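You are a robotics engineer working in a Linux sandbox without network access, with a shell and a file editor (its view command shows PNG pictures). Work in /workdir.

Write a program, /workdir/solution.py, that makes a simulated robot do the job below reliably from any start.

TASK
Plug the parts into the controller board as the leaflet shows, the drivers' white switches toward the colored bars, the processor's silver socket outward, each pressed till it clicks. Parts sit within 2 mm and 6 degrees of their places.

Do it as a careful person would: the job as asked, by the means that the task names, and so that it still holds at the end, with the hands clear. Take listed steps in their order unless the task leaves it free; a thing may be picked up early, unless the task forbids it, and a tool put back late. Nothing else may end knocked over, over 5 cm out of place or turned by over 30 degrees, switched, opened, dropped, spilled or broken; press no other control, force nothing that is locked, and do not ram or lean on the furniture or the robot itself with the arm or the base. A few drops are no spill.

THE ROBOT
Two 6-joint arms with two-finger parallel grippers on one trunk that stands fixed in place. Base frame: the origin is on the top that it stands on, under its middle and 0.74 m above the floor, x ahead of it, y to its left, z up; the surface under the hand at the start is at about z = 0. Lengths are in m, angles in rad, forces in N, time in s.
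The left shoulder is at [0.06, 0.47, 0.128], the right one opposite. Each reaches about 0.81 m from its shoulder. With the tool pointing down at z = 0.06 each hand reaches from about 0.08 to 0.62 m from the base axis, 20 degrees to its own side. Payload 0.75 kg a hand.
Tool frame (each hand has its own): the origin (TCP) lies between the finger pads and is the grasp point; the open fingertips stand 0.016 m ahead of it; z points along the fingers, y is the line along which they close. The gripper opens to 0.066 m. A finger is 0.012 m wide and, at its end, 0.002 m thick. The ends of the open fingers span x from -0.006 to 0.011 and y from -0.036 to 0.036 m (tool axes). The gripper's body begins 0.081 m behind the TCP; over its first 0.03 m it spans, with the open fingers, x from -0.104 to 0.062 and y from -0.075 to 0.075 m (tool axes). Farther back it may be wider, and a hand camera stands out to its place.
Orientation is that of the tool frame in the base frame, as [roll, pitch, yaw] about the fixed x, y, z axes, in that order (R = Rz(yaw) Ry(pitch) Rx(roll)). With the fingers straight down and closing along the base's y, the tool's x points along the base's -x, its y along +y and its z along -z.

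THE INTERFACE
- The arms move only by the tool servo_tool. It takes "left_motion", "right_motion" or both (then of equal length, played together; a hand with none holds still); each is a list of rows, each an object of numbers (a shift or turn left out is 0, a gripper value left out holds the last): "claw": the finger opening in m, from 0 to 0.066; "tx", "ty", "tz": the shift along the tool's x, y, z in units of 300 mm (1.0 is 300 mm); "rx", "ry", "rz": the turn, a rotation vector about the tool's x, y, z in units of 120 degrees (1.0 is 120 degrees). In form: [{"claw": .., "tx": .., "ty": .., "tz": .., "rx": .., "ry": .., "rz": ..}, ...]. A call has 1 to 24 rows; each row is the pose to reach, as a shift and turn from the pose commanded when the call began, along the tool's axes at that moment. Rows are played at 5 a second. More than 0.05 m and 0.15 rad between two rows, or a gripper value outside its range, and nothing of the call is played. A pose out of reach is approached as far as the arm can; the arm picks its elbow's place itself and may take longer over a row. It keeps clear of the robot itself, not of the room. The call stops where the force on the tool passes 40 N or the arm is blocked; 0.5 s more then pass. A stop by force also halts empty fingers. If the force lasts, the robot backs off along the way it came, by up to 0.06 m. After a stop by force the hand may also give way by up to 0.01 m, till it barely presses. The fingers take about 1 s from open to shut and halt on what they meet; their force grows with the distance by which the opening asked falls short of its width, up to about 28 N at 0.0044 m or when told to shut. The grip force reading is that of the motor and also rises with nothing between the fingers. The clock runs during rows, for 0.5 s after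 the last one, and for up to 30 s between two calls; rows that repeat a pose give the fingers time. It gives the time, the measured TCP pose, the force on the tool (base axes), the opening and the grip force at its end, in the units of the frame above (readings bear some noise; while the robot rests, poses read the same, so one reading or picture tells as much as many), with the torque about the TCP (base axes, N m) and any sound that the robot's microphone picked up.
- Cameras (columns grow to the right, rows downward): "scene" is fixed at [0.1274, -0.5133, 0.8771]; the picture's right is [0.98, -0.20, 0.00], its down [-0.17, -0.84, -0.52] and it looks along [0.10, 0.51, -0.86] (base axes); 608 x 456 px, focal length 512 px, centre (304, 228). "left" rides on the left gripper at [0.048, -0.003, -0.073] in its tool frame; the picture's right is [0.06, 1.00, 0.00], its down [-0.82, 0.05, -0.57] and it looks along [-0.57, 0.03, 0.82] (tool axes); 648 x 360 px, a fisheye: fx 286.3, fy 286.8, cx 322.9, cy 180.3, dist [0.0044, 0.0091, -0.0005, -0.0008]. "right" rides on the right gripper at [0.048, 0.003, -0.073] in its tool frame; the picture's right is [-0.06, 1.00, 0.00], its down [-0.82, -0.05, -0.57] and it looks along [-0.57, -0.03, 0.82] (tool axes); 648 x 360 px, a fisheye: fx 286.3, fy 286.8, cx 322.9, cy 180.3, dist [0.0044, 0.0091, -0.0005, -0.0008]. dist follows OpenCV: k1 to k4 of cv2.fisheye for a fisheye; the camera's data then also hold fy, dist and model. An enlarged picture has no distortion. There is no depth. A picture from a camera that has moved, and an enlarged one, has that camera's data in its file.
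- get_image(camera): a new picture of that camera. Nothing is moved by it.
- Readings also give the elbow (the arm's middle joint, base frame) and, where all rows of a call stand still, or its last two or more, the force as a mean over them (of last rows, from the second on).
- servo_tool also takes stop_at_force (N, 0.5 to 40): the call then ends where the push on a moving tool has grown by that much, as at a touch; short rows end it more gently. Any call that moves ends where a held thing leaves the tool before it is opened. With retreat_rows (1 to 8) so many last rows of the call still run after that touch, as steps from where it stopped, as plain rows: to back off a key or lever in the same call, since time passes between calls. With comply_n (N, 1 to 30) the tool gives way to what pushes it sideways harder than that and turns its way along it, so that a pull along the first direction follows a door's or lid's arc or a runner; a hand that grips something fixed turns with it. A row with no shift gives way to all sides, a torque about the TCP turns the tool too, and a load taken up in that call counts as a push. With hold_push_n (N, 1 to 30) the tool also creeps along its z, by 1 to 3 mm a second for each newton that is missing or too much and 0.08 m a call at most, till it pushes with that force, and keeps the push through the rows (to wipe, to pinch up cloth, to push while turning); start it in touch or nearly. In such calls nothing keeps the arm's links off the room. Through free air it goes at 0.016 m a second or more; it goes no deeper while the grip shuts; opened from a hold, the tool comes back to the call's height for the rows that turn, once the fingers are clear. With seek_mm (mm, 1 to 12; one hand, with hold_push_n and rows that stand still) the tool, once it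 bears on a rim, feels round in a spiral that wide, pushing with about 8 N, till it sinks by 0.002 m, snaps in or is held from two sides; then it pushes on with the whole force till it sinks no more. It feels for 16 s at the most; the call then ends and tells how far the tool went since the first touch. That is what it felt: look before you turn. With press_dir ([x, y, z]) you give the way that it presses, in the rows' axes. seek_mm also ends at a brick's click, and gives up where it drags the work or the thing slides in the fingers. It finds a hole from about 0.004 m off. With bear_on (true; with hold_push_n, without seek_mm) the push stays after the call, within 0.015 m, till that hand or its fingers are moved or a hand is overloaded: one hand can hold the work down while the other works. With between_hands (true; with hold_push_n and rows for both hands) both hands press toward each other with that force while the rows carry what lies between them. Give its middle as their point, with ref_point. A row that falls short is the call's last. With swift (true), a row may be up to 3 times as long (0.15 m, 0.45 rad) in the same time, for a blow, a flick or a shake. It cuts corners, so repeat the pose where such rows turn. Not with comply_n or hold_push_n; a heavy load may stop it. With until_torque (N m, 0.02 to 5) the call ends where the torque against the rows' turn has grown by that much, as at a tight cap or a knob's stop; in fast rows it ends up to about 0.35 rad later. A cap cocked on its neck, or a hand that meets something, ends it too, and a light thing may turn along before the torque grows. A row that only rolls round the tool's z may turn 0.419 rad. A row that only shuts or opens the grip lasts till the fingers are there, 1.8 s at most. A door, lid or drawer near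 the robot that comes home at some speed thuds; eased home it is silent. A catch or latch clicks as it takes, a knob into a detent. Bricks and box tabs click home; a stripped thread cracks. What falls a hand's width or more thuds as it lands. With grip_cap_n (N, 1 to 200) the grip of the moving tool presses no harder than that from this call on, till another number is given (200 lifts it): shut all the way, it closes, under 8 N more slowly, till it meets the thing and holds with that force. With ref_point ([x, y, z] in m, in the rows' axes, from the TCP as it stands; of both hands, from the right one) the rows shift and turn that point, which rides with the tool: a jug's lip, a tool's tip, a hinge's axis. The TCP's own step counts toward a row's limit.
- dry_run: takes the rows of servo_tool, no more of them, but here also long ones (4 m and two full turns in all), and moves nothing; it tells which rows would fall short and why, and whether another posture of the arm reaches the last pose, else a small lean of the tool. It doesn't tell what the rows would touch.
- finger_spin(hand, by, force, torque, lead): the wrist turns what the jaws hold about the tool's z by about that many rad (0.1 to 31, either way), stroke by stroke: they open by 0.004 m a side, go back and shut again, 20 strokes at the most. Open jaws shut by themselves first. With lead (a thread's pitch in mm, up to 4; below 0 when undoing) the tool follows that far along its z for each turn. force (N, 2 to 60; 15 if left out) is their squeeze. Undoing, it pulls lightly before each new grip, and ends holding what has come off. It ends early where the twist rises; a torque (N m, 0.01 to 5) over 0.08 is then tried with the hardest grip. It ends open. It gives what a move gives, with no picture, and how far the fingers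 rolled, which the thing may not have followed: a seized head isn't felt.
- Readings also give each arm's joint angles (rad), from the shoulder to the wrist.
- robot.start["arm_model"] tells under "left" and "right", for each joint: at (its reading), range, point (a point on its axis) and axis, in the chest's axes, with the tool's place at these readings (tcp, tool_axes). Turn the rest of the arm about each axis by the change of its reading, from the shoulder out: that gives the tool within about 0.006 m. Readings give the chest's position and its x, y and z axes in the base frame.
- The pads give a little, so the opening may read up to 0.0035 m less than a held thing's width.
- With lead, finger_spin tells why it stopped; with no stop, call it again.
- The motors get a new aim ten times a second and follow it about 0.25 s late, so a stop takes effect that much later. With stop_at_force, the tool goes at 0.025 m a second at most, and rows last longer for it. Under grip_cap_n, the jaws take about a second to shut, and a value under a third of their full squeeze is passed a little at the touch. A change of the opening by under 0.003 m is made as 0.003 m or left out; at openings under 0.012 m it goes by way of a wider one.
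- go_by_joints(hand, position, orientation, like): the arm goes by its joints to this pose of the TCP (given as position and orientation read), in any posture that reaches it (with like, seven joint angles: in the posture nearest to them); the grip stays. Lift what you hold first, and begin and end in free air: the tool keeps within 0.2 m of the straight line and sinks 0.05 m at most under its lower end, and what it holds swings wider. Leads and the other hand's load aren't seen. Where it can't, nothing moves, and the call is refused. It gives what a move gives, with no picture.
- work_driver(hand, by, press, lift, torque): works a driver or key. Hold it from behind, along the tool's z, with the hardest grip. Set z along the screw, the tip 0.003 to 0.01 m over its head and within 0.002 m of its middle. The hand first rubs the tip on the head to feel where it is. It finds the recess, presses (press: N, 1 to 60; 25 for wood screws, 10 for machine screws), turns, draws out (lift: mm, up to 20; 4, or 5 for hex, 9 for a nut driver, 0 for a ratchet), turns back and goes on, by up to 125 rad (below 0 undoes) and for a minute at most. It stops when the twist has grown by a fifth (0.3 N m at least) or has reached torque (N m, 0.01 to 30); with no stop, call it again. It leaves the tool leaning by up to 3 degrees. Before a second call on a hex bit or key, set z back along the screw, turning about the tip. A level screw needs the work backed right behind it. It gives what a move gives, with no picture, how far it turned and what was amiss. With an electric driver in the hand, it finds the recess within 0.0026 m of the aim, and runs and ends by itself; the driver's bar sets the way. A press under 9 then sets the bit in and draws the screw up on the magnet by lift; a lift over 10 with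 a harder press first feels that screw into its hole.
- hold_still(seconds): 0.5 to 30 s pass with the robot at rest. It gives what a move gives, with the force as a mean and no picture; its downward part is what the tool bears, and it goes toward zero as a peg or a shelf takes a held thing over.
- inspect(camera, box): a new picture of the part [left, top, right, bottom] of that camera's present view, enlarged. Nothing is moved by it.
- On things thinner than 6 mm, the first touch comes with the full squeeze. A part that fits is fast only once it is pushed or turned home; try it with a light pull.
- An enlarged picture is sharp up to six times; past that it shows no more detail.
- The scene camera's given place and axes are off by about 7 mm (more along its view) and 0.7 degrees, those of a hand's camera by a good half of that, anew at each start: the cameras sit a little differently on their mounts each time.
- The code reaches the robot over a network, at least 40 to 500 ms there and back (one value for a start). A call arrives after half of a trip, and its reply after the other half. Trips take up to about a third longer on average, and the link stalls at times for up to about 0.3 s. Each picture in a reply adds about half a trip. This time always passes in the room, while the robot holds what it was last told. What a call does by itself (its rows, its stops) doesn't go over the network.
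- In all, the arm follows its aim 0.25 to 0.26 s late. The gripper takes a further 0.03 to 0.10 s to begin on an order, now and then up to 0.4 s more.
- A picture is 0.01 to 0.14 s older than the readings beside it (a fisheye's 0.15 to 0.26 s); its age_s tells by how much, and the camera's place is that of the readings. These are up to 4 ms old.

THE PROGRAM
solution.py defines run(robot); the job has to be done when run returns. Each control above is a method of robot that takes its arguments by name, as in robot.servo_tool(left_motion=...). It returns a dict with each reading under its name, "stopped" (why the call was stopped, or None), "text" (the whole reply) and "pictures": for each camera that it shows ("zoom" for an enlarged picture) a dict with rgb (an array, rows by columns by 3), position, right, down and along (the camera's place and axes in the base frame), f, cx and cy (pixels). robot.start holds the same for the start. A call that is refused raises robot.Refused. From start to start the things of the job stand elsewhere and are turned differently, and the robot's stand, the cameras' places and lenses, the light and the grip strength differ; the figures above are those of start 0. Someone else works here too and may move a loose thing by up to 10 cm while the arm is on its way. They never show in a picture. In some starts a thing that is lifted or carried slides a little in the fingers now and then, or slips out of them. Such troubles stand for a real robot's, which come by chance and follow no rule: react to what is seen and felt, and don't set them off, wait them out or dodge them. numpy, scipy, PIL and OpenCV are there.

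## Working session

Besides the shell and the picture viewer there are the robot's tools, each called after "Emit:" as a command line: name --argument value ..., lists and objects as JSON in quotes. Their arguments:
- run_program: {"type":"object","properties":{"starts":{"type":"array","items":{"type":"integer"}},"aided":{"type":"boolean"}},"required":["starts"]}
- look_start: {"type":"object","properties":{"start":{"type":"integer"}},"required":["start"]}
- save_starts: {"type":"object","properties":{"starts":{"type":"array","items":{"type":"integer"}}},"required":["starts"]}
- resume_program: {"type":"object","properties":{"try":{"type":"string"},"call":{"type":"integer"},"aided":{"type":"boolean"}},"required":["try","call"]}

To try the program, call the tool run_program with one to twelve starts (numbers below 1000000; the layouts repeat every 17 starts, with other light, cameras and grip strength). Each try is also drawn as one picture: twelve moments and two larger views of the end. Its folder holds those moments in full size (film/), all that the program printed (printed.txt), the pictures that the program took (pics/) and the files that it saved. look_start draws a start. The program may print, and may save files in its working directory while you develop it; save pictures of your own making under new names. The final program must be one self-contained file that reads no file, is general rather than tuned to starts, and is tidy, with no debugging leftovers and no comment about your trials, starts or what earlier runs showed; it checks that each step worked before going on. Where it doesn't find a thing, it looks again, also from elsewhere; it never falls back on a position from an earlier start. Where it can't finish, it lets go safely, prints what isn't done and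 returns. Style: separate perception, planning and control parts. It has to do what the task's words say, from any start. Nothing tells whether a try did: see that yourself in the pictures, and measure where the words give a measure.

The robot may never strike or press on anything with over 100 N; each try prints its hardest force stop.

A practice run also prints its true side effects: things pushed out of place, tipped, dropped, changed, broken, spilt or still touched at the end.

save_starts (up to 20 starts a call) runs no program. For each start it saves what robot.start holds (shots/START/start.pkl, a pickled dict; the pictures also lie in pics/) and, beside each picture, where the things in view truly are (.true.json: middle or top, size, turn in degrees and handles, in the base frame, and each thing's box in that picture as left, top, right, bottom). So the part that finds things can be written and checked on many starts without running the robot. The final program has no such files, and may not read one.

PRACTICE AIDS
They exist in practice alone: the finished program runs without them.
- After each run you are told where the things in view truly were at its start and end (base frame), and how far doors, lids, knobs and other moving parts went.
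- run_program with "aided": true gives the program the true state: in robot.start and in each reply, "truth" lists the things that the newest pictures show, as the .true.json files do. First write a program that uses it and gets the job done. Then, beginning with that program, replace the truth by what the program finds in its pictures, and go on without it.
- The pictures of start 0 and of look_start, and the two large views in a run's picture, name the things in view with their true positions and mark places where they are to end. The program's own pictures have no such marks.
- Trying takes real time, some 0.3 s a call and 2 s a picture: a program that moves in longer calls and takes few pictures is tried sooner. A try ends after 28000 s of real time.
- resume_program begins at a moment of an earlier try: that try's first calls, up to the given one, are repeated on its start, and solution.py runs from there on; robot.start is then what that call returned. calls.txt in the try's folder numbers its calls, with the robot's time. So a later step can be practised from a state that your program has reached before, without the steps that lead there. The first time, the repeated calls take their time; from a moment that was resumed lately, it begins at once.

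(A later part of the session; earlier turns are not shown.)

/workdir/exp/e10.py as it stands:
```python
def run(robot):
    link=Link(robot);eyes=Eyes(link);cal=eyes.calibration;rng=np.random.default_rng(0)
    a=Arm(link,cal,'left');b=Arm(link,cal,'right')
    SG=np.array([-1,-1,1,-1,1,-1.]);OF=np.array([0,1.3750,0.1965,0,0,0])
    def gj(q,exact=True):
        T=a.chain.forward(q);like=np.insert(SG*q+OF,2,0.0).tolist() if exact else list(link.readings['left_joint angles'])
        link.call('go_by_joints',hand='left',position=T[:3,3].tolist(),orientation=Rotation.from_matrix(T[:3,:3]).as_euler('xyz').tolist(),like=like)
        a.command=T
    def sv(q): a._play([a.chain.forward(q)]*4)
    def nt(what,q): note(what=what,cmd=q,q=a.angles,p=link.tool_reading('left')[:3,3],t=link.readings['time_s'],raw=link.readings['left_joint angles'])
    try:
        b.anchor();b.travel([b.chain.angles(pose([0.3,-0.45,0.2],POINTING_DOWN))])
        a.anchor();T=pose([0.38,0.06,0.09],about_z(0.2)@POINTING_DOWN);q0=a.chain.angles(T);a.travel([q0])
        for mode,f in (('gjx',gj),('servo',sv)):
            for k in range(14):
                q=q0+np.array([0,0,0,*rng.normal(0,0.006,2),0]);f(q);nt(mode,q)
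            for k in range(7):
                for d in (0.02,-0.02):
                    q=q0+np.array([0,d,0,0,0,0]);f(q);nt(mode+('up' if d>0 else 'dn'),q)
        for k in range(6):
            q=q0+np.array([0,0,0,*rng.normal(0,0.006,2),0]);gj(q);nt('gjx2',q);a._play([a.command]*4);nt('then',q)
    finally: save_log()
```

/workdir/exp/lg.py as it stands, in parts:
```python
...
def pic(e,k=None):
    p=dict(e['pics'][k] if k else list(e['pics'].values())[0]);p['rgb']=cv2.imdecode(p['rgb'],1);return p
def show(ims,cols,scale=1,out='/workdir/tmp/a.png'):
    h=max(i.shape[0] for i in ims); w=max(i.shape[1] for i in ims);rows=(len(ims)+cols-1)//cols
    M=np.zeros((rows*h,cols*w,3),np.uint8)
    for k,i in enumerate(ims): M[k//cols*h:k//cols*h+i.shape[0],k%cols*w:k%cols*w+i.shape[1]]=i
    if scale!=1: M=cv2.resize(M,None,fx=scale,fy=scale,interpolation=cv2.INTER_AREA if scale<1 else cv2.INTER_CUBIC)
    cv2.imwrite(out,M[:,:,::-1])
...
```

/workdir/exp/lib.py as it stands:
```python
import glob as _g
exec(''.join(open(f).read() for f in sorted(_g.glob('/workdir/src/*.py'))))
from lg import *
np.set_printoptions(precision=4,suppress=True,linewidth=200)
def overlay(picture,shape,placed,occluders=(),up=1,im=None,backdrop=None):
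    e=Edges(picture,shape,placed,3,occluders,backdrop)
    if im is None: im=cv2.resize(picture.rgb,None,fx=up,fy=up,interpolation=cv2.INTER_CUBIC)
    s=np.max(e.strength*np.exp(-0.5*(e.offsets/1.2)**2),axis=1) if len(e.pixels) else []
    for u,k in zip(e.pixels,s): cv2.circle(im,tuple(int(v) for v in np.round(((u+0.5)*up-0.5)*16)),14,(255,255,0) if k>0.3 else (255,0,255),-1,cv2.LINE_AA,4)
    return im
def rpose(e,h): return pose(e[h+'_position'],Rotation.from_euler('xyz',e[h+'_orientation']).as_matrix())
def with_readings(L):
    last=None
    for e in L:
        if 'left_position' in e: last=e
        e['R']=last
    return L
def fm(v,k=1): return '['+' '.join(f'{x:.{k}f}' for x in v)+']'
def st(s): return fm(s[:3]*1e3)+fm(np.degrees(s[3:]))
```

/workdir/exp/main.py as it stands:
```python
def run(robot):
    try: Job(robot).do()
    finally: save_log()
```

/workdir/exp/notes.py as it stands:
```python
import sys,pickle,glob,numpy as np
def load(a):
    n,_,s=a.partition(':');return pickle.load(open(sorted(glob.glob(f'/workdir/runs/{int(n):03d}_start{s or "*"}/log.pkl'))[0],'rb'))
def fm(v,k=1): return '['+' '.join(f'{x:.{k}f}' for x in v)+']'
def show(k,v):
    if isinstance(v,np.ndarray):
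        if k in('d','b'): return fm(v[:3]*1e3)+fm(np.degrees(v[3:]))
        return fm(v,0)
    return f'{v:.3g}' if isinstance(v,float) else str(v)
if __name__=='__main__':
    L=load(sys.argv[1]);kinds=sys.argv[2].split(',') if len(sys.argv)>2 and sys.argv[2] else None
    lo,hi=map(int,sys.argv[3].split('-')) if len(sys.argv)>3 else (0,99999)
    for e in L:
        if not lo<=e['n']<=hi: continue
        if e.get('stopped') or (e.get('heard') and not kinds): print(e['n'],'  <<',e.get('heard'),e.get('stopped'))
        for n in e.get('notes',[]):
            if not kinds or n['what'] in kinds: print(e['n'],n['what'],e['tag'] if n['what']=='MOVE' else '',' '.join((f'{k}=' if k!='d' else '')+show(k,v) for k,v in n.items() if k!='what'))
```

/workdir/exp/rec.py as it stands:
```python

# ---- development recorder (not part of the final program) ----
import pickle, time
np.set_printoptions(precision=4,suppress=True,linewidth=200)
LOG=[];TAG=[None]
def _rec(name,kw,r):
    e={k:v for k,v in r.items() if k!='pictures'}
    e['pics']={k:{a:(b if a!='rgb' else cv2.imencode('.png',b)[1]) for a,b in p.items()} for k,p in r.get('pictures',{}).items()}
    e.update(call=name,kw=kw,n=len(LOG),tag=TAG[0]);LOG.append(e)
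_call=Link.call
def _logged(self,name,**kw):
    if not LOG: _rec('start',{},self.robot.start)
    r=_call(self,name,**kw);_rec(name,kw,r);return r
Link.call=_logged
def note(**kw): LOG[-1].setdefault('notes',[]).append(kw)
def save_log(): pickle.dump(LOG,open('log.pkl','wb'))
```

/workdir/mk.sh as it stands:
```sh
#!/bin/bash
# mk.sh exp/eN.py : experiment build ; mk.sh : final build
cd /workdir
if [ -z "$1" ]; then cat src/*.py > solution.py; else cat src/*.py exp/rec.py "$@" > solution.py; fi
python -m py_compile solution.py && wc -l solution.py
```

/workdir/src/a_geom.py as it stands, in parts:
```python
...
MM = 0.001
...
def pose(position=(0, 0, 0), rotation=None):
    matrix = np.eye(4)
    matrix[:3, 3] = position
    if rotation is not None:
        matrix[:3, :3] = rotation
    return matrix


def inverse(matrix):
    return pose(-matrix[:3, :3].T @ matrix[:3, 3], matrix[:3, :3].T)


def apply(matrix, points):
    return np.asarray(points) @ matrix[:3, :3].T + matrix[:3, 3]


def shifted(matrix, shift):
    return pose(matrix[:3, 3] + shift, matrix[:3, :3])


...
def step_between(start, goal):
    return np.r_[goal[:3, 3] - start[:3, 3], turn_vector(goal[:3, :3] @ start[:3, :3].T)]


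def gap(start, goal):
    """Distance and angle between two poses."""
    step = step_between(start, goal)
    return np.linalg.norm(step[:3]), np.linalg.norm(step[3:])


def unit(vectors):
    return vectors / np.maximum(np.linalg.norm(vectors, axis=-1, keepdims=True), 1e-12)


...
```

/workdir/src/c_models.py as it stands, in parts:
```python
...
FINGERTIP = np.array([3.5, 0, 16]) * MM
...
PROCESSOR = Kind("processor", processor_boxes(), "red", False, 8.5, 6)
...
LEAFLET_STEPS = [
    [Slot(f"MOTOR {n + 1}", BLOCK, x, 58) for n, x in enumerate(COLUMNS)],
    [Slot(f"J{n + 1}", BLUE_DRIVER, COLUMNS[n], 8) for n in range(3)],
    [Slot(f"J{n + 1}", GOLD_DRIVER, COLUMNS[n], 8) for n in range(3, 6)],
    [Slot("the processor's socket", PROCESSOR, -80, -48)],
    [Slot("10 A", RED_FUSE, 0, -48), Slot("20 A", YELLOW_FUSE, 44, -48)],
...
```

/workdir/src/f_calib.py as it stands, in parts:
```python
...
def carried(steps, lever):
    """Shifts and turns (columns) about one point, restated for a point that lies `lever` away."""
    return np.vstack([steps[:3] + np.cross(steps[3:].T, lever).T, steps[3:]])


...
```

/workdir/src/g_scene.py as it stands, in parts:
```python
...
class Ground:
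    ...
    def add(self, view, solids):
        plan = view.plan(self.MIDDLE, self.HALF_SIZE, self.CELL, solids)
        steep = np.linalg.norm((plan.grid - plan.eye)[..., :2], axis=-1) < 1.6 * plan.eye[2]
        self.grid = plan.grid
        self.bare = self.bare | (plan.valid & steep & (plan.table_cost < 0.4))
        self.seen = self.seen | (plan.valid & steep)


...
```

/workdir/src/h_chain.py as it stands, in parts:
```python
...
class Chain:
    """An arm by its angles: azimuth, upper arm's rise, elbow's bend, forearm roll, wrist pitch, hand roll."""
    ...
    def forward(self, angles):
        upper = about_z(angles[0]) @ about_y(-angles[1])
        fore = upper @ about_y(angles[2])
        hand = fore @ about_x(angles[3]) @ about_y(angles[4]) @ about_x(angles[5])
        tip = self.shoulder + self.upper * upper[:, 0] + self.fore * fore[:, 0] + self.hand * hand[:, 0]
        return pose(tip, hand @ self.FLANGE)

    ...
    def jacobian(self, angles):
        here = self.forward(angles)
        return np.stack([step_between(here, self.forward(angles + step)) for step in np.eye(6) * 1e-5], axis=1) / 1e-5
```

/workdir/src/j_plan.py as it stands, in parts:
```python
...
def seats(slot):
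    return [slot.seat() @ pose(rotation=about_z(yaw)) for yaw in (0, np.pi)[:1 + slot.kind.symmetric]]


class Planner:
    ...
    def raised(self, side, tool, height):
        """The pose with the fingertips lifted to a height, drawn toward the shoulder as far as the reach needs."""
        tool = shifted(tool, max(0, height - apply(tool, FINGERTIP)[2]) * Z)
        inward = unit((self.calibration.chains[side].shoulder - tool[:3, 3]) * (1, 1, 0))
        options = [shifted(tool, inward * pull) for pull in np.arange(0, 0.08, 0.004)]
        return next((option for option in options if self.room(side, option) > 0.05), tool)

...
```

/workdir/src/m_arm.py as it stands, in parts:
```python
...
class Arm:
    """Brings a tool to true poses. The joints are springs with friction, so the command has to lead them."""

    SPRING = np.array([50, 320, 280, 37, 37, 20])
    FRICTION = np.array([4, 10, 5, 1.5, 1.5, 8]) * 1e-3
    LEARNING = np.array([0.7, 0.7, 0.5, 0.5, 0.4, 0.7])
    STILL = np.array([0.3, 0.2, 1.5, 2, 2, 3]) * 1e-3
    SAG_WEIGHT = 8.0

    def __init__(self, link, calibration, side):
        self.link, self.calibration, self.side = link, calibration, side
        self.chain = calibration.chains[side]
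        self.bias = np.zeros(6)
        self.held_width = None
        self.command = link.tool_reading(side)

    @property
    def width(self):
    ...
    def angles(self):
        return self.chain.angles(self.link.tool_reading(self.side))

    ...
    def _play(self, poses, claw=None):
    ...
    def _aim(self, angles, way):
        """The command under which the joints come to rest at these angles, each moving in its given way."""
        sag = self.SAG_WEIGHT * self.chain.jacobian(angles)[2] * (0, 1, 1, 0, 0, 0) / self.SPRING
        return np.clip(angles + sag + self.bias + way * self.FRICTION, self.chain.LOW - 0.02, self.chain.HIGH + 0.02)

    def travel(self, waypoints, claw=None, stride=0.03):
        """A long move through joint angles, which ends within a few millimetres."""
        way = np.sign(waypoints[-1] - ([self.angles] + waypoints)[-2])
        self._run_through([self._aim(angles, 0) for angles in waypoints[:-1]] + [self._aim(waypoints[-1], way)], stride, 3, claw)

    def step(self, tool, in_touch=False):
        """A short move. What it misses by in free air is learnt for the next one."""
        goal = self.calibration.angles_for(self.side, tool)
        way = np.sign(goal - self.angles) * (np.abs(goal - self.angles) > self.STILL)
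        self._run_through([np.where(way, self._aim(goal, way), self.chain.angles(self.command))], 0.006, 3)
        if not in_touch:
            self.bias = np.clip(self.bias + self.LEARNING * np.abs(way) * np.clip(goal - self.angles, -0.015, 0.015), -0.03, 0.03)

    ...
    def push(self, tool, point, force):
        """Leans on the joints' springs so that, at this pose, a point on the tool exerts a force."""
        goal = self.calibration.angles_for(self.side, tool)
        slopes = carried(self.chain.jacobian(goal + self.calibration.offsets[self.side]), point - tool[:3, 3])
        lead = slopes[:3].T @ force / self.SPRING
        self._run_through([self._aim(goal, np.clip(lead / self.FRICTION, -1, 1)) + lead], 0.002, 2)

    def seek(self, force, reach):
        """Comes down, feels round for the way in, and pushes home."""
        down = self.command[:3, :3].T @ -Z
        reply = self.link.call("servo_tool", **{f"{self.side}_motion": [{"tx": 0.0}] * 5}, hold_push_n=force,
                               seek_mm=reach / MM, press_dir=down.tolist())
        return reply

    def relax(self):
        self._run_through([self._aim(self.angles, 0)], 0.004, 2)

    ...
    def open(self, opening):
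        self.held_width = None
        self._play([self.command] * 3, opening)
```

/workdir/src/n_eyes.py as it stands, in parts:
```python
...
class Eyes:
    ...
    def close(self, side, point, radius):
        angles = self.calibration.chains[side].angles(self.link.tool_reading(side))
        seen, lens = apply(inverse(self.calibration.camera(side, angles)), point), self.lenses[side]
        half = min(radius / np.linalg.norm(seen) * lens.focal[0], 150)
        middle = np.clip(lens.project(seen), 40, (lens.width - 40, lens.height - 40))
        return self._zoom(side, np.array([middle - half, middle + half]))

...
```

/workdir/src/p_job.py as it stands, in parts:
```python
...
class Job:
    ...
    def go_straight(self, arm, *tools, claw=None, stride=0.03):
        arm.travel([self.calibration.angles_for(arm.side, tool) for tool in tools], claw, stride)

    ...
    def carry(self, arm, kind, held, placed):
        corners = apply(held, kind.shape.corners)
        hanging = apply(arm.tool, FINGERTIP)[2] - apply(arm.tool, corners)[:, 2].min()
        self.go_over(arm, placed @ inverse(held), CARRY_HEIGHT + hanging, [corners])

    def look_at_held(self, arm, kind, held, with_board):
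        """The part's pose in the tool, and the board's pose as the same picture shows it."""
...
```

```bash
cd /workdir/exp && cat > d5.py <<'EOF'
from lib import *
import sys
L=load(int(sys.argv[1]));t=0;prev=None
SG=np.array([-1,-1,1,-1,1,-1.]);OF=np.array([0,1.3750,0.1965,0,0,0])
for e in L:
    for n in e.get('notes',[]):
        q=(np.delete(n['raw'],2)-OF)*SG
        if prev is None: prev=n['cmd']
        print(n['what'].ljust(8),'dcmd',fm((n['cmd']-prev)[[1,3,4]]*1e3,0).ljust(12),'lag',fm((n['cmd']-q)*1e3,0).ljust(24),fm(n['p']*1e3));prev=n['cmd']
EOF
python d5.py 16 | head -56
```

```text
gjx      dcmd [0 0 0]      lag [-2 10 -15 3 1 -3]       [378.6 63.6 81.0]
gjx      dcmd [0 3 1]      lag [-2 13 -13 4 -2 -3]      [378.2 64.5 79.7]
gjx      dcmd [0 -7 2]     lag [-2 13 -11 -3 -1 -3]     [378.2 64.4 79.7]
gjx      dcmd [0 11 4]     lag [-2 13 -11 6 -4 -3]      [377.9 65.7 79.8]
gjx      dcmd [0 -12 -13]  lag [-2 13 -11 -1 4 -3]      [379.8 61.4 79.7]
gjx      dcmd [0 0 8]      lag [-2 13 -11 -1 -1 -3]     [377.9 63.2 79.8]
gjx      dcmd [0 -10 -2]   lag [-2 13 -11 -4 5 -3]      [378.0 61.3 79.6]
gjx      dcmd [0 6 -3]     lag [-2 13 -11 3 2 -3]       [377.9 61.3 79.5]
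gjx      dcmd [0 4 2]      lag [-2 13 -11 6 -3 -3]      [377.4 62.7 79.8]
gjx      dcmd [0 6 8]      lag [-2 15 -10 4 5 -3]       [378.6 63.4 80.0]
gjx      dcmd [0 -3 2]     lag [-2 15 -10 -3 3 -3]      [378.4 64.3 79.6]
gjx      dcmd [0 -3 -6]    lag [-2 15 -10 -6 -1 -3]     [378.4 64.2 79.6]
gjx      dcmd [0 9 -2]     lag [-2 15 -10 3 5 -3]       [379.8 62.8 79.6]
gjx      dcmd [0 -10 -6]   lag [-2 15 -10 -6 2 -3]      [380.2 62.3 79.5]
gjxup    dcmd [20 4 6]     lag [-2 35 -10 -2 0 -3]      [378.9 63.5 79.9]
gjxdn    dcmd [-40 0 0]    lag [-2 10 -10 0 -3 -3]      [377.9 64.5 71.1]
gjxup    dcmd [40 0 0]     lag [-2 40 -10 2 -3 -3]      [377.8 63.7 76.6]
gjxdn    dcmd [-40 0 0]    lag [-2 7 -10 2 2 -3]        [378.2 63.3 73.0]
gjxup    dcmd [40 0 0]     lag [-2 42 -8 0 -8 -3]       [377.6 64.5 76.4]
gjxdn    dcmd [-40 0 0]    lag [-2 9 -8 0 -3 -3]        [377.8 63.7 72.1]
gjxup    dcmd [40 0 0]     lag [-2 44 -8 0 -8 -1]       [377.8 64.1 76.1]
gjxdn    dcmd [-40 0 0]    lag [-2 12 -8 0 -3 -3]       [378.0 63.8 71.2]
gjxup    dcmd [40 0 0]     lag [-2 38 -8 2 -3 -3]       [378.3 62.8 78.5]
gjxdn    dcmd [-40 0 0]    lag [-2 10 -8 2 -5 -3]       [377.7 63.6 72.1]
gjxup    dcmd [40 0 0]     lag [-2 35 -6 2 0 -1]        [378.9 62.0 80.5]
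gjxdn    dcmd [-40 0 0]    lag [-2 12 -8 2 -3 -3]       [377.6 63.7 71.4]
gjxup    dcmd [40 0 0]     lag [-2 40 -6 0 -3 -1]       [378.5 63.1 78.1]
gjxdn    dcmd [-40 0 0]    lag [-2 7 -6 2 0 -3]         [378.6 62.8 73.9]
servo    dcmd [20 -3 1]    lag [0 27 -6 -1 0 -1]        [378.1 63.0 73.8]
servo    dcmd [0 -3 -3]    lag [0 27 -6 -4 -4 -1]       [377.8 62.9 74.2]
servo    dcmd [0 5 5]      lag [0 27 -6 1 2 -1]         [378.0 62.6 74.4]
servo    dcmd [0 2 -1]     lag [0 27 -6 1 -3 -1]        [377.8 63.3 74.5]
servo    dcmd [0 -5 -3]    lag [0 27 -6 -2 -4 -1]       [377.7 63.0 74.7]
servo    dcmd [0 9 10]     lag [0 25 -6 5 8 -1]         [378.2 63.1 74.9]
servo    dcmd [0 -12 0]    lag [0 25 -6 -1 2 -1]        [376.5 63.1 74.7]
servo    dcmd [0 16 -4]    lag [0 25 -8 3 -0 -1]        [378.7 63.9 74.9]
servo    dcmd [0 -6 -7]    lag [0 25 -8 -1 -3 -1]       [378.8 63.5 74.7]
servo    dcmd [0 7 14]     lag [0 25 -6 2 -5 -1]        [377.6 66.1 75.1]
servo    dcmd [0 2 -4]     lag [0 25 -6 4 5 -1]         [379.0 64.2 75.2]
servo    dcmd [0 -9 -15]   lag [0 25 -4 -1 -3 -1]       [379.6 62.2 75.6]
servo    dcmd [0 -2 11]    lag [0 25 -10 -2 6 -1]       [378.8 62.8 74.6]
servo    dcmd [0 -8 -2]    lag [0 24 -10 -3 5 -1]       [377.6 62.1 74.7]
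servoup  dcmd [20 8 -2]    lag [0 33 -10 5 2 -1]        [378.0 61.8 80.1]
servodn  dcmd [-40 0 0]    lag [0 9 -10 3 -1 -1]        [377.0 63.1 72.3]
servoup  dcmd [40 0 0]     lag [0 42 -1 3 -12 -1]       [377.2 62.8 79.1]
servodn  dcmd [-40 0 0]    lag [0 16 -1 2 -3 -1]        [378.3 62.3 71.1]
servoup  dcmd [40 0 0]     lag [0 38 -1 2 2 -1]         [379.1 60.9 80.3]
servodn  dcmd [-40 0 0]    lag [0 10 -3 2 4 -1]         [378.9 61.3 73.1]
servoup  dcmd [40 0 0]     lag [0 44 -3 2 2 -1]         [379.0 61.0 77.1]
servodn  dcmd [-40 0 0]    lag [0 16 -3 0 0 -1]         [378.6 62.0 70.6]
servoup  dcmd [40 0 0]     lag [0 35 -10 0 6 -1]        [378.6 61.8 79.4]
servodn  dcmd [-40 0 0]    lag [0 5 -17 0 11 -1]        [378.3 62.8 72.4]
servoup  dcmd [40 0 0]     lag [0 40 -17 3 6 -1]        [377.1 63.1 74.6]
servodn  dcmd [-40 0 0]    lag [0 12 -17 2 7 -1]        [377.2 63.7 68.6]
servoup  dcmd [40 0 0]     lag [0 38 -13 2 -3 -1]       [376.9 64.0 76.3]
servodn  dcmd [-40 0 0]    lag [0 9 -11 0 -3 -1]        [377.0 63.9 71.6]
```

```bash
cd /workdir/exp && cat > d6.py <<'EOF'
from lib import *
L=load(14)
e=L[518];print(type(e.get('truth')),str(e.get('truth'))[:700])
for k in (50,54,69,514,518,523,545,569,594,621,644,682):
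    t=L[k].get('truth') or []
    print(k,L[k]['call'],[(x['name'],x.get('middle') or x.get('centre'),{a:b for a,b in x.items() if 'turn' in a or 'tilt' in a or 'yaw' in a}) for x in t if 'red fuse' in x['name'] or (k<100 and 'block' in x['name'] and (x.get('middle') or x.get('centre'))[2]>0.02)])
EOF
python d6.py
```

```text
<class 'list'> [{'name': 'blue stepper driver', 'centre': [0.468, 0.289, 0.011], 'size': [0.024, 0.032, 0.027], 'yaw': 56.0, 'tilt': 100, 'foot_top_z': [-0.003, 0.025]}, {'name': 'green terminal block', 'centre': [0.393, -0.095, 0.025], 'size': [0.021, 0.014, 0.022], 'yaw': 90.0, 'tilt': 0, 'foot_top_z': [0.014, 0.036]}, {'name': 'blue stepper driver', 'centre': [0.349, 0.067, 0.026], 'size': [0.024, 0.032, 0.027], 'yaw': -95.0, 'tilt': 0, 'foot_top_z': [0.013, 0.04]}, {'name': 'green terminal block', 'centre': [0.393, 0.073, 0.026], 'size': [0.021, 0.014, 0.022], 'yaw': -90.0, 'tilt': 0, 'foot_top_z': [0.015, 0.037]}, {'name': 'blue stepper driver', 'centre': [0.098, 0.064, 0.014], 'size': [0.024, 0.032, 
50 inspect [('green terminal block', [0.395, -0.096, 0.047], {'yaw': 89.0, 'tilt': 0}), ('red fuse', [0.129, -0.038, 0.002], {'yaw': 102.0, 'tilt': 87})]
54 inspect [('green terminal block', [0.393, -0.094, 0.036], {'yaw': 90.0, 'tilt': 0}), ('red fuse', [0.129, -0.038, 0.002], {'yaw': 102.0, 'tilt': 87})]
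69 inspect [('green terminal block', [0.393, -0.095, 0.025], {'yaw': 90.0, 'tilt': 0}), ('red fuse', [0.129, -0.038, 0.002], {'yaw': 102.0, 'tilt': 87})]
514 inspect [('red fuse', [0.287, 0.007, 0.044], {'yaw': 90.0, 'tilt': 1})]
518 inspect [('red fuse', [0.287, 0.01, 0.035], {'yaw': 90.0, 'tilt': 0})]
523 servo_tool [('red fuse', [0.287, 0.013, 0.031], {'yaw': 90.0, 'tilt': 2})]
545 inspect [('red fuse', [0.288, 0.011, 0.038], {'yaw': 90.0, 'tilt': 2})]
569 inspect [('red fuse', [0.287, 0.011, 0.035], {'yaw': 90.0, 'tilt': 1})]
594 inspect [('red fuse', [0.287, 0.012, 0.035], {'yaw': 90.0, 'tilt': 1})]
621 inspect [('red fuse', [0.286, 0.012, 0.035], {'yaw': 90.0, 'tilt': 3})]
644 inspect [('red fuse', [0.287, 0.01, 0.025], {'yaw': 90.0, 'tilt': 1})]
682 inspect [('red fuse', [0.287, 0.01, 0.025], {'yaw': 90.0, 'tilt': 1})]
```

```bash
cd /workdir/exp && cat > d7.py <<'EOF'
from lib import *
L=load(14);M=load(15)
show([pic(L[k])['rgb'] for k in (518,621)]+[pic(M[k])['rgb'] for k in (202,228,368,489)],3,0.75)
EOF
rm -f ../tmp/a.png; python -c "
from lg import *
M=load(15);print([(e['n'],e['tag']) for e in M if e['call']=='inspect' and any(n['what']=='held' for n in e.get('notes',[]))])"; python d7.py
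```

```text
[(51, 'MOTOR 6'), (54, 'MOTOR 6'), (74, 'MOTOR 5'), (77, 'MOTOR 5'), (96, 'MOTOR 4'), (99, 'MOTOR 4'), (118, 'MOTOR 3'), (121, 'MOTOR 3'), (158, 'table'), (177, 'MOTOR 1'), (180, 'MOTOR 1'), (199, 'J1'), (202, 'J1'), (208, 'J1'), (225, 'J2'), (228, 'J2'), (232, 'J2'), (250, 'J3'), (253, 'J3'), (276, 'J5'), (279, 'J5'), (299, 'J4'), (302, 'J4'), (322, 'table'), (341, 'J6'), (344, 'J6'), (365, "the processor's socket"), (368, "the processor's socket"), (374, "the processor's socket"), (394, 'table'), (414, '10 A'), (417, '10 A'), (421, '10 A'), (444, 'table'), (460, '20 A'), (463, '20 A'), (469, '20 A'), (486, "the relay's socket"), (489, "the relay's socket"), (493, "the relay's socket")]
```

View /workdir/tmp/a.png

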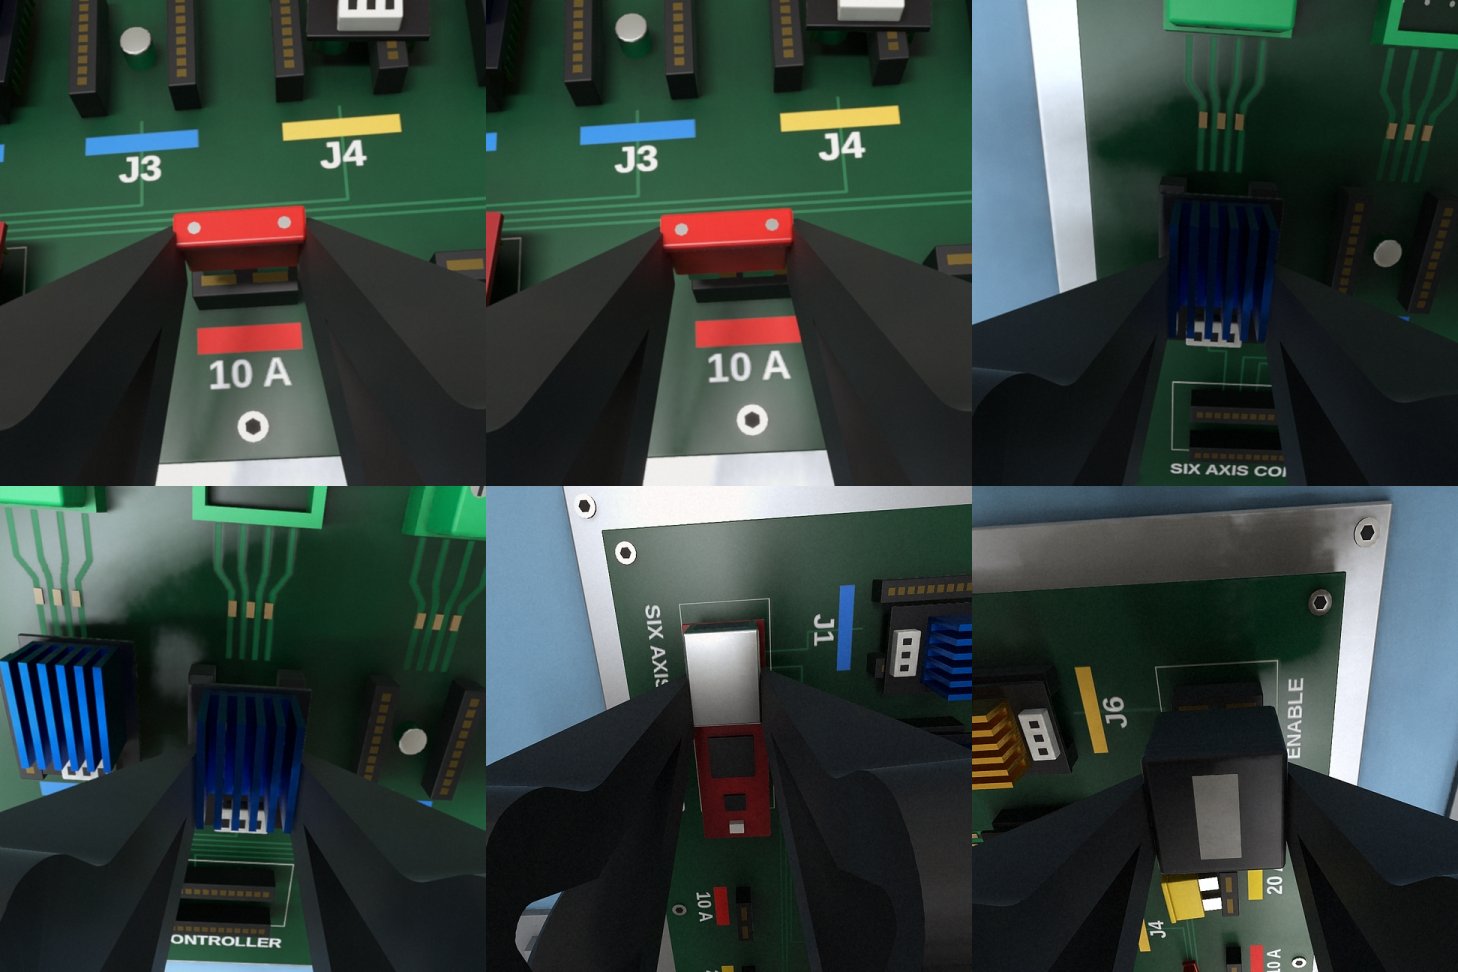

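```bash
cd /workdir && python - <<'EOF'
s=open('exp/e10.py').read()
a=s.index("        for mode,f in");b=s.index("    finally")
s=s[:a]+'''        q=q0+np.array([0,0.02,-0.008,0,0,0])
        for mode,f in (('g',gj),('s',sv)):
            for k in range(5): f(q);nt(mode+'same',q)
            for k in range(12): q=q+np.array([0,0,0,0,0.0012*(1 if mode=='g' else -1),0]);f(q);nt(mode+'j4',q)
            for k in range(9): q=q+np.array([0,-0.004,0,0,0,0]);f(q);nt(mode+'dn',q)
            for k in range(9): q=q+np.array([0,0.004,0,0,0,0]);f(q);nt(mode+'up',q)
'''+s[b:]
open('exp/e11.py','w').write(s)
EOF
./mk.sh exp/e11.py
```

```text
1809 solution.py
```

Emit:
run_program --starts '[0]' --aided true

```text
start 0: the program ran to its end; ended at 87 s after 74 calls; force stops 0; side effects: none; picture: runs/017_start0/film.png
truly, at the start (base frame, m): blue stepper driver middle [0.177, 0.037, 0.014], turned -37.0 degrees; green terminal block middle [0.13, -0.011, 0.011], turned 89.0 degrees; blue stepper driver middle [0.312, 0.229, 0.014], turned 87.0 degrees; green terminal block middle [0.482, -0.233, 0.011], turned -138.0 degrees; blue stepper driver middle [0.23, 0.151, 0.014], turned -18.0 degrees; green terminal block middle [0.151, -0.248, 0.011], turned 167.0 degrees; gold stepper driver middle [0.425, 0.333, 0.011], turned 132.0 degrees; green terminal block middle [0.534, -0.211, 0.011], turned -41.0 degrees; gold stepper driver middle [0.118, 0.126, 0.011], turned -174.0 degrees; green terminal block middle [0.531, -0.007, 0.011], turned -9.0 degrees; gold stepper driver middle [0.52, 0.06, 0.011], turned 157.0 degrees; green terminal block middle [0.292, -0.286, 0.011], turned 90.0 degrees; red processor module middle [0.108, -0.1,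 0.012], turned 87.0 degrees; black relay middle [0.472, -0.281, 0.018], turned -96.0 degrees; red fuse middle [0.408, 0.165, 0.002], turned 14.0 degrees; yellow fuse middle [0.505, -0.129, 0.002], turned 49.0 degrees
truly, at the end (base frame, m): blue stepper driver middle [0.177, 0.037, 0.014], turned -37.0 degrees; green terminal block middle [0.13, -0.011, 0.011], turned 89.0 degrees; blue stepper driver middle [0.312, 0.229, 0.014], turned 87.0 degrees; green terminal block middle [0.482, -0.233, 0.011], turned -138.0 degrees; blue stepper driver middle [0.23, 0.151, 0.014], turned -18.0 degrees; green terminal block middle [0.151, -0.248, 0.011], turned 167.0 degrees; gold stepper driver middle [0.425, 0.333, 0.011], turned 132.0 degrees; green terminal block middle [0.534, -0.211, 0.011], turned -41.0 degrees; gold stepper driver middle [0.118, 0.126, 0.011], turned -174.0 degrees; green terminal block middle [0.531, -0.007, 0.011], turned -9.0 degrees; gold stepper driver middle [0.52, 0.06, 0.011], turned 157.0 degrees; green terminal block middle [0.292, -0.286, 0.011], turned 90.0 degrees; red processor module middle [0.108, -0.1, 0.012], turned 87.0 degrees; black relay middle [0.472, -0.281, 0.018], turned -96.0 degrees; red fuse middle [0.408, 0.165, 0.002], turned 14.0 degrees; yellow fuse middle [0.505, -0.129, 0.002], turned 49.0 degrees
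```

```bash
cd /workdir/exp && python d5.py 17 | sed 's/dcmd \[[^]]*\] *//'
```

```text
gsame    lag [-2 23 -7 2 -8 0]        [379.9 62.3 89.2]
gsame    lag [-2 23 -5 2 -10 0]       [379.9 62.3 89.5]
gsame    lag [-2 23 -5 2 -10 0]       [379.9 62.2 89.6]
gsame    lag [-2 23 -5 2 -10 0]       [380.0 62.1 89.7]
gsame    lag [-2 23 -5 2 -10 0]       [379.9 61.9 89.8]
gj4      lag [-2 23 -4 2 -9 0]        [379.9 61.8 89.9]
gj4      lag [-2 23 -4 2 -7 0]        [380.0 61.7 90.0]
gj4      lag [-2 23 -4 2 -6 0]        [380.1 61.6 90.0]
gj4      lag [-2 23 -4 0 -5 0]        [380.0 61.5 90.0]
gj4      lag [-2 23 -4 0 -4 0]        [380.0 61.5 90.1]
gj4      lag [-2 23 -4 0 -1 0]        [380.0 61.5 90.1]
gj4      lag [-2 23 -5 0 2 0]         [380.1 61.3 89.8]
gj4      lag [-2 23 -5 0 5 0]         [380.1 61.3 89.7]
gj4      lag [-2 23 -5 0 6 0]         [380.0 61.4 89.7]
gj4      lag [-2 23 -7 0 4 0]         [379.7 61.7 89.7]
gj4      lag [-2 23 -7 0 5 0]         [379.6 61.8 89.7]
gj4      lag [-2 23 -7 0 7 0]         [379.6 61.8 89.6]
gdn      lag [-2 17 -7 -2 -0 0]       [379.1 63.1 89.6]
gdn      lag [-2 15 -7 0 7 0]         [379.8 62.1 89.4]
gdn      lag [-2 11 -7 0 1 0]         [379.2 62.9 89.3]
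gdn      lag [-2 8 -7 0 3 0]          [378.9 62.9 87.6]
gdn      lag [-2 6 -7 0 5 0]          [379.1 62.7 87.1]
gdn      lag [-2 4 -9 0 8 0]          [379.6 62.2 85.6]
gdn      lag [-2 12 -12 0 -2 0]       [377.2 65.2 78.2]
gdn      lag [-2 10 -12 0 3 0]        [378.0 64.2 78.2]
gdn      lag [-2 13 -11 0 -2 0]       [377.2 65.2 74.1]
gup      lag [-2 17 -9 0 -7 0]        [376.9 65.2 75.2]
gup      lag [0 21 -7 0 1 0]          [377.8 63.6 75.0]
gup      lag [0 25 -7 2 -4 0]         [377.2 64.5 75.2]
gup      lag [0 29 -7 2 -4 0]         [377.1 64.4 75.3]
gup      lag [0 33 -7 2 -2 0]         [377.7 63.8 75.4]
gup      lag [0 37 -7 2 -6 0]         [377.1 64.5 75.7]
gup      lag [0 36 -5 2 1 0]          [378.3 63.1 78.3]
gup      lag [0 40 -5 0 -4 0]         [377.5 63.9 78.9]
gup      lag [0 38 -5 0 -0 0]         [378.4 63.1 81.7]
ssame    lag [0 37 -5 0 -0 0]         [378.4 63.0 82.0]
ssame    lag [0 37 -5 0 -0 0]         [378.3 62.8 82.5]
ssame    lag [0 35 -5 0 -0 0]         [378.3 62.7 82.8]
ssame    lag [0 35 -5 0 -0 0]         [378.3 62.7 83.0]
ssame    lag [0 35 -5 0 -0 0]         [378.3 62.6 83.3]
sj4      lag [0 35 -5 0 -2 0]         [378.3 62.6 83.6]
sj4      lag [0 33 -5 0 -3 0]         [378.3 62.6 83.8]
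sj4      lag [0 33 -5 0 -4 0]         [378.4 62.6 84.0]
sj4      lag [0 33 -5 0 -5 0]         [378.4 62.5 84.2]
sj4      lag [0 31 -5 0 -5 0]         [378.4 62.5 84.5]
sj4      lag [0 31 -5 0 -8 0]         [378.3 62.5 84.7]
sj4      lag [0 31 -5 0 -6 0]         [378.6 62.1 85.3]
sj4      lag [0 31 -5 0 -7 0]         [378.6 62.1 85.5]
sj4      lag [0 31 -5 0 -8 0]         [378.6 62.0 85.7]
sj4      lag [0 30 -5 -2 -5 0]        [379.6 61.7 85.7]
sj4      lag [0 30 -5 -2 -6 0]        [379.9 61.2 85.9]
sj4      lag [0 30 -4 -2 -10 0]       [379.2 61.6 86.3]
sdn      lag [0 26 -4 0 -1 0]         [380.3 59.9 86.2]
sdn      lag [0 22 -4 0 -1 0]         [380.1 60.1 86.2]
sdn      lag [0 18 -4 0 2 0]          [380.6 59.5 86.1]
sdn      lag [0 14 -5 0 -1 0]         [380.1 60.1 85.8]
sdn      lag [0 11 -5 0 -1 0]         [380.0 60.1 84.6]
sdn      lag [0 13 -5 0 0 0]          [379.8 60.3 82.4]
sdn      lag [0 9 -9 0 7 0]           [380.1 60.0 81.0]
sdn      lag [0 17 -11 0 -5 0]        [378.3 62.4 74.6]
sdn      lag [0 13 -9 0 -5 0]         [378.5 62.2 74.6]
sup      lag [0 17 -9 0 -7 0]         [378.3 62.3 74.7]
sup      lag [0 21 -9 2 -1 0]         [378.9 61.4 75.1]
sup      lag [0 25 -7 2 -7 0]         [378.3 61.9 74.9]
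sup      lag [0 29 -7 0 0 0]          [379.2 61.0 75.1]
sup      lag [0 33 -7 0 -7 0]         [378.3 62.0 75.5]
sup      lag [0 35 -7 2 -5 0]         [378.4 61.7 76.6]
sup      lag [0 37 -7 2 -7 0]         [378.3 61.7 77.0]
sup      lag [0 34 -7 2 -1 0]         [379.3 60.5 81.3]
sup      lag [0 37 -5 2 -7 0]         [378.6 61.2 81.7]
```

```bash
cd /workdir/exp && cat > ik1.py <<'EOF'
from lib import *
SG=np.array([-1,-1,1,-1,1,-1.]);OF=np.array([0,1.3750,0.1965,0,0,0])
D=[]
for r in (16,17):
    L=load(r);ch=Chain(L[0]['arm_model']['left'],np.array(L[0]['chest position']))
    N=[n for e in L for n in e.get('notes',[]) if n['what'][0]=='g' and n['what']!='gjx2']
    D.append((np.array([n['cmd'] for n in N]),np.array([(np.delete(n['raw'],2)-OF)*SG for n in N])))
J=ch.jacobian(D[0][0][0]);print(D[0][0][0]);print(J)
def sim(C,Q,w,lam,tp,tr,both,seed,gain,e0,maxit=60):
    W=np.diag([1,1,1,w,w,w]);Jw=W@J if both else J
    G=gain*Jw.T@np.linalg.solve(Jw@Jw.T+lam**2*np.eye(6),W)
    aim=C[0]+e0;out=[aim]
    for k in range(1,len(C)):
        if seed==1: aim=Q[k-1]
        for it in range(maxit):
            e=J@(C[k]-aim)
            if np.linalg.norm(e[:3])<tp and np.linalg.norm(e[3:])<tr: break
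            aim=aim+G@e
        out.append(aim)
    return np.array(out)
rng=np.random.default_rng(0);res=[]
null=np.linalg.solve(J,np.r_[0,0,0,J[3:,4]]);null/=null[4];print(null)
for t in range(9000):
    p=(10**rng.uniform(-1.5,0),10**rng.uniform(-2.3,-0.5),10**rng.uniform(-4,-2.5),10**rng.uniform(-2.7,-1.5),rng.integers(2),rng.integers(2),rng.choice([1,1,0.5,0.7]))
    err=[]
    for C,Q in D:
        A=sim(C,Q,*p,null*(Q[0,4]-C[0,4]));err.append((A-Q)[1:,3:5])
    err=np.vstack(err)*1e3;res.append((err[:,1].std(),err[:,0].std(),p))
res.sort(key=lambda r:r[0])
print('base',np.vstack([(C-Q)[1:,3:5] for C,Q in D]).std(axis=0)*1e3)
for r in res[:12]: print('%.2f %.2f'%r[:2],np.array(r[2]))
EOF
time python ik1.py
```

```text
[-0.9079  0.7505  0.9072  0.0008  1.4134 -1.1079]
[[ 0.4099  0.0233 -0.1517  0.1555 -0.1229  0.    ]
 [ 0.3202 -0.0299  0.1943  0.1214  0.1575  0.    ]
 [ 0.      0.5202 -0.2964  0.0001 -0.0002  0.    ]
 [-0.     -0.7882  0.7882  0.6078  0.7883  0.0011]
 [-0.     -0.6154  0.6154 -0.7786  0.6153 -0.0002]
 [ 1.     -0.     -0.     -0.156   0.0007 -1.    ]]
[-0.     -0.5057 -0.8879 -0.      1.      0.0003]
base [2.2039 4.6231]
3.44 2.10 [0.6818 0.0579 0.001  0.0296 1.     0.     1.    ]
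3.45 1.95 [0.7634 0.0394 0.0015 0.0062 1.     0.     1.    ]
3.45 2.09 [0.9217 0.1012 0.0009 0.006  1.     0.     1.    ]
3.45 1.45 [0.8672 0.0055 0.0007 0.0096 0.     0.     0.5   ]
3.45 1.96 [0.2687 0.0061 0.0016 0.0061 1.     0.     1.    ]
3.46 2.12 [0.9126 0.0394 0.001  0.0092 1.     0.     1.    ]
3.46 1.92 [0.3534 0.0466 0.0017 0.0059 1.     0.     1.    ]
3.46 2.10 [0.9314 0.079  0.0008 0.0197 1.     0.     1.    ]
3.46 2.11 [0.342  0.0223 0.001  0.0103 1.     0.     1.    ]
3.47 1.50 [0.8389 0.0074 0.0009 0.0093 0.     0.     0.7   ]
3.47 2.10 [0.0613 0.0066 0.0014 0.0193 1.     0.     1.    ]
3.47 2.10 [0.1419 0.014  0.0015 0.0095 1.     0.     1.    ]
real	0m30.996s
user	0m30.477s
sys	0m0.196s
```

```bash
cd /workdir && python exp/notes.py 14 "" 200-215 | cut -c1-150; python exp/notes.py 14 "" 668-682 | cut -c1-150; cd exp; python -c "
from lg import *
L=load(15)
for k in (140,141): print({a:b for a,b in L[k].items() if a in('right_width','right_finger_force','stopped')})
L=load(14)
for k in range(203,213): print(L[k].get('right_width'),L[k].get('right_finger_force'),end='; ')
"
```

```text
200 h1.8  [-0.7 -0.3 3.2][0.1 0.1 0.2] f=[12 16 -0]
201 h1.2  [0.6 -0.4 1.9][0.1 0.0 0.3] f=[0 2 1]
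202 h0.8  [0.2 -0.2 3.7][-0.1 -0.1 0.0] f=[-10 -15 -1]
203 touch  [0.5 -0.2 -1.4][0.2 -0.1 0.3] f=[5 3 3]
204 sink  [0.6 -0.1 -5.5][-0.1 0.2 0.1] f=[-3 -2 1]
205 push4  [0.5 -0.0 -5.7][0.1 0.1 0.2] f=[-7 -7 0]
206 push8  [0.7 -0.3 -6.2][0.2 0.0 0.1] f=[10 13 9]
207 push12  [0.8 -0.4 -6.2][0.2 -0.1 0.2] f=[5 9 10]
208 push16  [0.9 -0.5 -6.2][0.4 -0.2 0.2] f=[9 14 13]
209 push20  [0.8 -0.4 -6.1][0.4 -0.3 0.3] f=[-3 -0 13]
210 push24  [1.1 -0.5 -6.2][0.5 -0.4 0.4] f=[11 18 19]
211 push28  [1.1 -0.5 -6.2][0.7 -0.5 0.4] f=[5 10 18]
212 relax  [0.7 -0.3 -6.3][0.7 -0.4 0.3] f=[10 14 3]
215 seated  sup=0.89 click=False pecks=2 [0.3 -0.1 1.6][0.4 0.2 0.1]
215 MOVE MOTOR 2 kind=terminal block side=right at=[579 -254 11] w=21 tilt=0
668 h2.6  [0.0 -0.3 2.2][-0.2 0.1 0.2] f=[-0 0 2]
669 h1.8  [-0.4 0.4 1.2][0.1 0.1 0.1] f=[2 1 3]
670 h1.2  [1.0 -0.1 0.7][0.1 -0.3 -0.1] f=[0 -1 1]
671 h0.8  [-0.0 -0.8 0.3][-0.1 -0.2 0.4] f=[-0 -1 1]
672 touch  [0.2 0.3 -1.5][0.0 -0.2 -0.2] f=[0 0 3]
673 sink  [0.2 0.6 -4.6][0.1 0.1 -0.3] f=[-1 0 9]
674 push4  [0.2 0.6 -4.7][0.1 0.1 -0.2] f=[1 2 7]
675 push8  [0.2 0.6 -5.0][0.1 0.1 -0.2] f=[-1 -1 8]
676 push12  [0.3 0.6 -5.7][0.0 0.1 -0.3] f=[-1 -0 12]
677 push16  [0.2 0.6 -6.6][0.0 0.1 -0.3] f=[1 4 16]
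678   << snap None
678 push20  [0.3 0.2 -10.0][-0.2 -0.2 -0.3] f=[0 1 16]
679 relax  [0.2 0.1 -10.1][-0.3 -0.2 -0.3] f=[-1 -2 -1]
682 seated  sup=0.748 click=True pecks=1 [0.2 -0.1 0.5][-1.8 -0.0 -0.6]
{'stopped': None, 'right_width': 0.025, 'right_finger_force': 0.0}
{'stopped': None, 'right_width': 0.0, 'right_finger_force': 21.5}
0.0127 33.1; 0.0127 32.9; 0.0127 32.8; 0.0127 33.3; 0.0127 33.0; 0.0127 33.2; 0.0127 32.9; 0.0127 33.0; 0.0127 33.0; 0.0127 33.5; 
```

```bash
cd /workdir && python - <<'EOF'
s=open('src/m_arm.py').read()
a=s.index('    def seek(');b=s.index('    def relax(')
s=s[:a]+'''    def fine_turns(self, point, shift):
        """Turns of the shoulder and the wrist that shift a point on the tool. The other joints stick too much for fine work."""
        slopes = carried(self.chain.jacobian(self.angles + self.calibration.offsets[self.side]), point - self.tool[:3, 3])[:3]
        turns = np.zeros(6)
        turns[self.FINE] = np.linalg.solve(slopes[:, self.FINE].T @ slopes[:, self.FINE] + 1e-4 * np.eye(3), slopes[:, self.FINE].T @ shift)
        return turns

    def dab(self, angles, point, lift, depth):
        """Lifts a point on the tool above where these angles put it, and comes down to press lightly there."""
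        up, way = self.fine_turns(point, Z), np.eye(6)[1]
        top, bottom = (self._aim(angles + height * up, np.sign(height) * way) for height in (lift, -depth))
        line = np.vstack([np.linspace(self.chain.angles(self.command), top, 3)[1:], np.linspace(top, bottom, 5), bottom])
        self._play([self.chain.forward(aim) for aim in line])

'''+s[b:]
s=s.replace("    SAG_WEIGHT = 8.0\n","    SAG_WEIGHT = 8.0\n    FINE = [1, 3, 4]\n").replace("np.array([4, 10, 5, 1.5, 1.5, 8])","np.array([4, 12, 5, 1.5, 1.5, 8])")
open('src/m_arm.py','w').write(s)
EOF
cat > exp/lab.py <<'EOF'
def lab_plug(self, arm, move, held):
    slot, kind = move.slot, move.slot.kind
    seat = min(seats(slot), key=lambda seat: gap(self.scene.board @ seat, move.goal)[1])
    self.carry(arm, kind, held, shifted(move.goal, (kind.stroke + 0.014) * Z))
    held, board = self.look_at_held(arm, kind, held, with_board=True)
    def tool_at(height, offset=(0, 0)):
        return board @ shifted(seat, np.r_[offset, kind.stroke / MM + height] * MM) @ inverse(held)
    def error(what=None,**kw):
        miss = step_between(seat, inverse(board) @ arm.tool @ held) - np.r_[0, 0, kind.stroke, 0, 0, 0]
        if what: note(what=what, d=miss, f=np.array(self.link.readings[f"{arm.side}_force"]),**kw)
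        return miss
    for height in (8, 5, 4):
        arm.step(tool_at(height)); error(f"h{height}")
    rng=np.random.default_rng(1);clicks=self.link.clicks
    radial=board[:3,:3].T@unit((arm.tool[:3,3]-arm.chain.shoulder)*(1,1,0));note(what='radial',r=radial*100)
    N=24 if 'fuse' in kind.name else 16
    for n in range(N+12):
        if n%8==0:
            if n:
                arm.travel([landing+arm.fine_turns(tip,0.005*Z)],stride=0.006)
            held, board = self.look_at_held(arm, kind, held, with_board=True);error('look')
            tip=apply(tool_at(0)@held,np.zeros(3))
            if n==0: landing=arm.angles+arm.fine_turns(tip,tip-apply(arm.tool@held,np.zeros(3)));count=0
        depth=0.004 if n%2==0 else 0.007
        off=np.zeros(3) if n<8 or n>=N else np.r_[rng.normal(0,0.35,2),0]*MM
        arm.dab(landing+arm.fine_turns(tip,board[:3,:3]@off),tip,0.005,depth)
        miss=error('dab',depth=depth*1e3,off=off*1e4)
        if miss[2]>-2*MM:
            landing=landing-max(0.3,1/(count+1.5))*arm.fine_turns(tip,board[:3,:3]@((miss[:3]-off)*(1,1,0)));count+=1
        elif n>=N: break
        if self.link.clicks>clicks: break
    if miss[2]<-2*MM and self.link.clicks==clicks:
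        for force in (6,12,18,24,30,36):
            miss = error()
            tool = tool_at(miss[2] / MM-0.5, miss[:2] / MM)
            arm.push(tool, apply(tool, FINGERTIP), -force * Z)
            error(f"push{force}")
            if self.link.clicks > clicks or not move.grip.central: break
    arm.relax(); arm.open(move.grip.opening)
    self.scene.placed[slot] = seat
    self.go_straight(arm, self.planner.raised(arm.side, shifted(arm.tool, 0.022 * Z), 0), stride=0.012)
    if self.link.clicks==clicks and kind is PROCESSOR:
        top=apply(self.scene.board@seat,np.array([2,0,11.3])*MM)
        tool=pose(top-arm.tool[:3,:3]@FINGERTIP,arm.tool[:3,:3])
        self.go_straight(arm,shifted(tool,0.03*Z),claw=0.0)
        for h in (0.012,0.006): arm.step(shifted(tool,h*Z));note(what='ftip',d=step_between(tool,arm.tool))
        arm.step(shifted(tool,-0.001*Z),in_touch=True);note(what='ftip',d=step_between(tool,arm.tool))
        for force in (6,12,18,24,30,36):
            arm.push(arm.tool*1 if False else pose(np.r_[tool[:2,3],arm.tool[2,3]],tool[:3,:3]),top,-force*Z)
            note(what='fpush',d=step_between(tool,arm.tool),f=np.array(self.link.readings[f"{arm.side}_force"]))
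            if self.link.clicks>clicks: break
        arm.relax();self.go_straight(arm,shifted(tool,0.03*Z),stride=0.012)
    if self.link.clicks > clicks: self.scene.clicked.add(slot)
    self.eyes.close(arm.side, apply(move.goal, kind.shape.middle), kind.shape.radius + 0.025)
Job.plug=lab_plug
LEAFLET_STEPS[:]=[LEAFLET_STEPS[4],LEAFLET_STEPS[1][:1],LEAFLET_STEPS[2][1:2],LEAFLET_STEPS[3],LEAFLET_STEPS[5]]
EOF
./mk.sh exp/lab.py exp/main.py
```

```text
1856 solution.py
```

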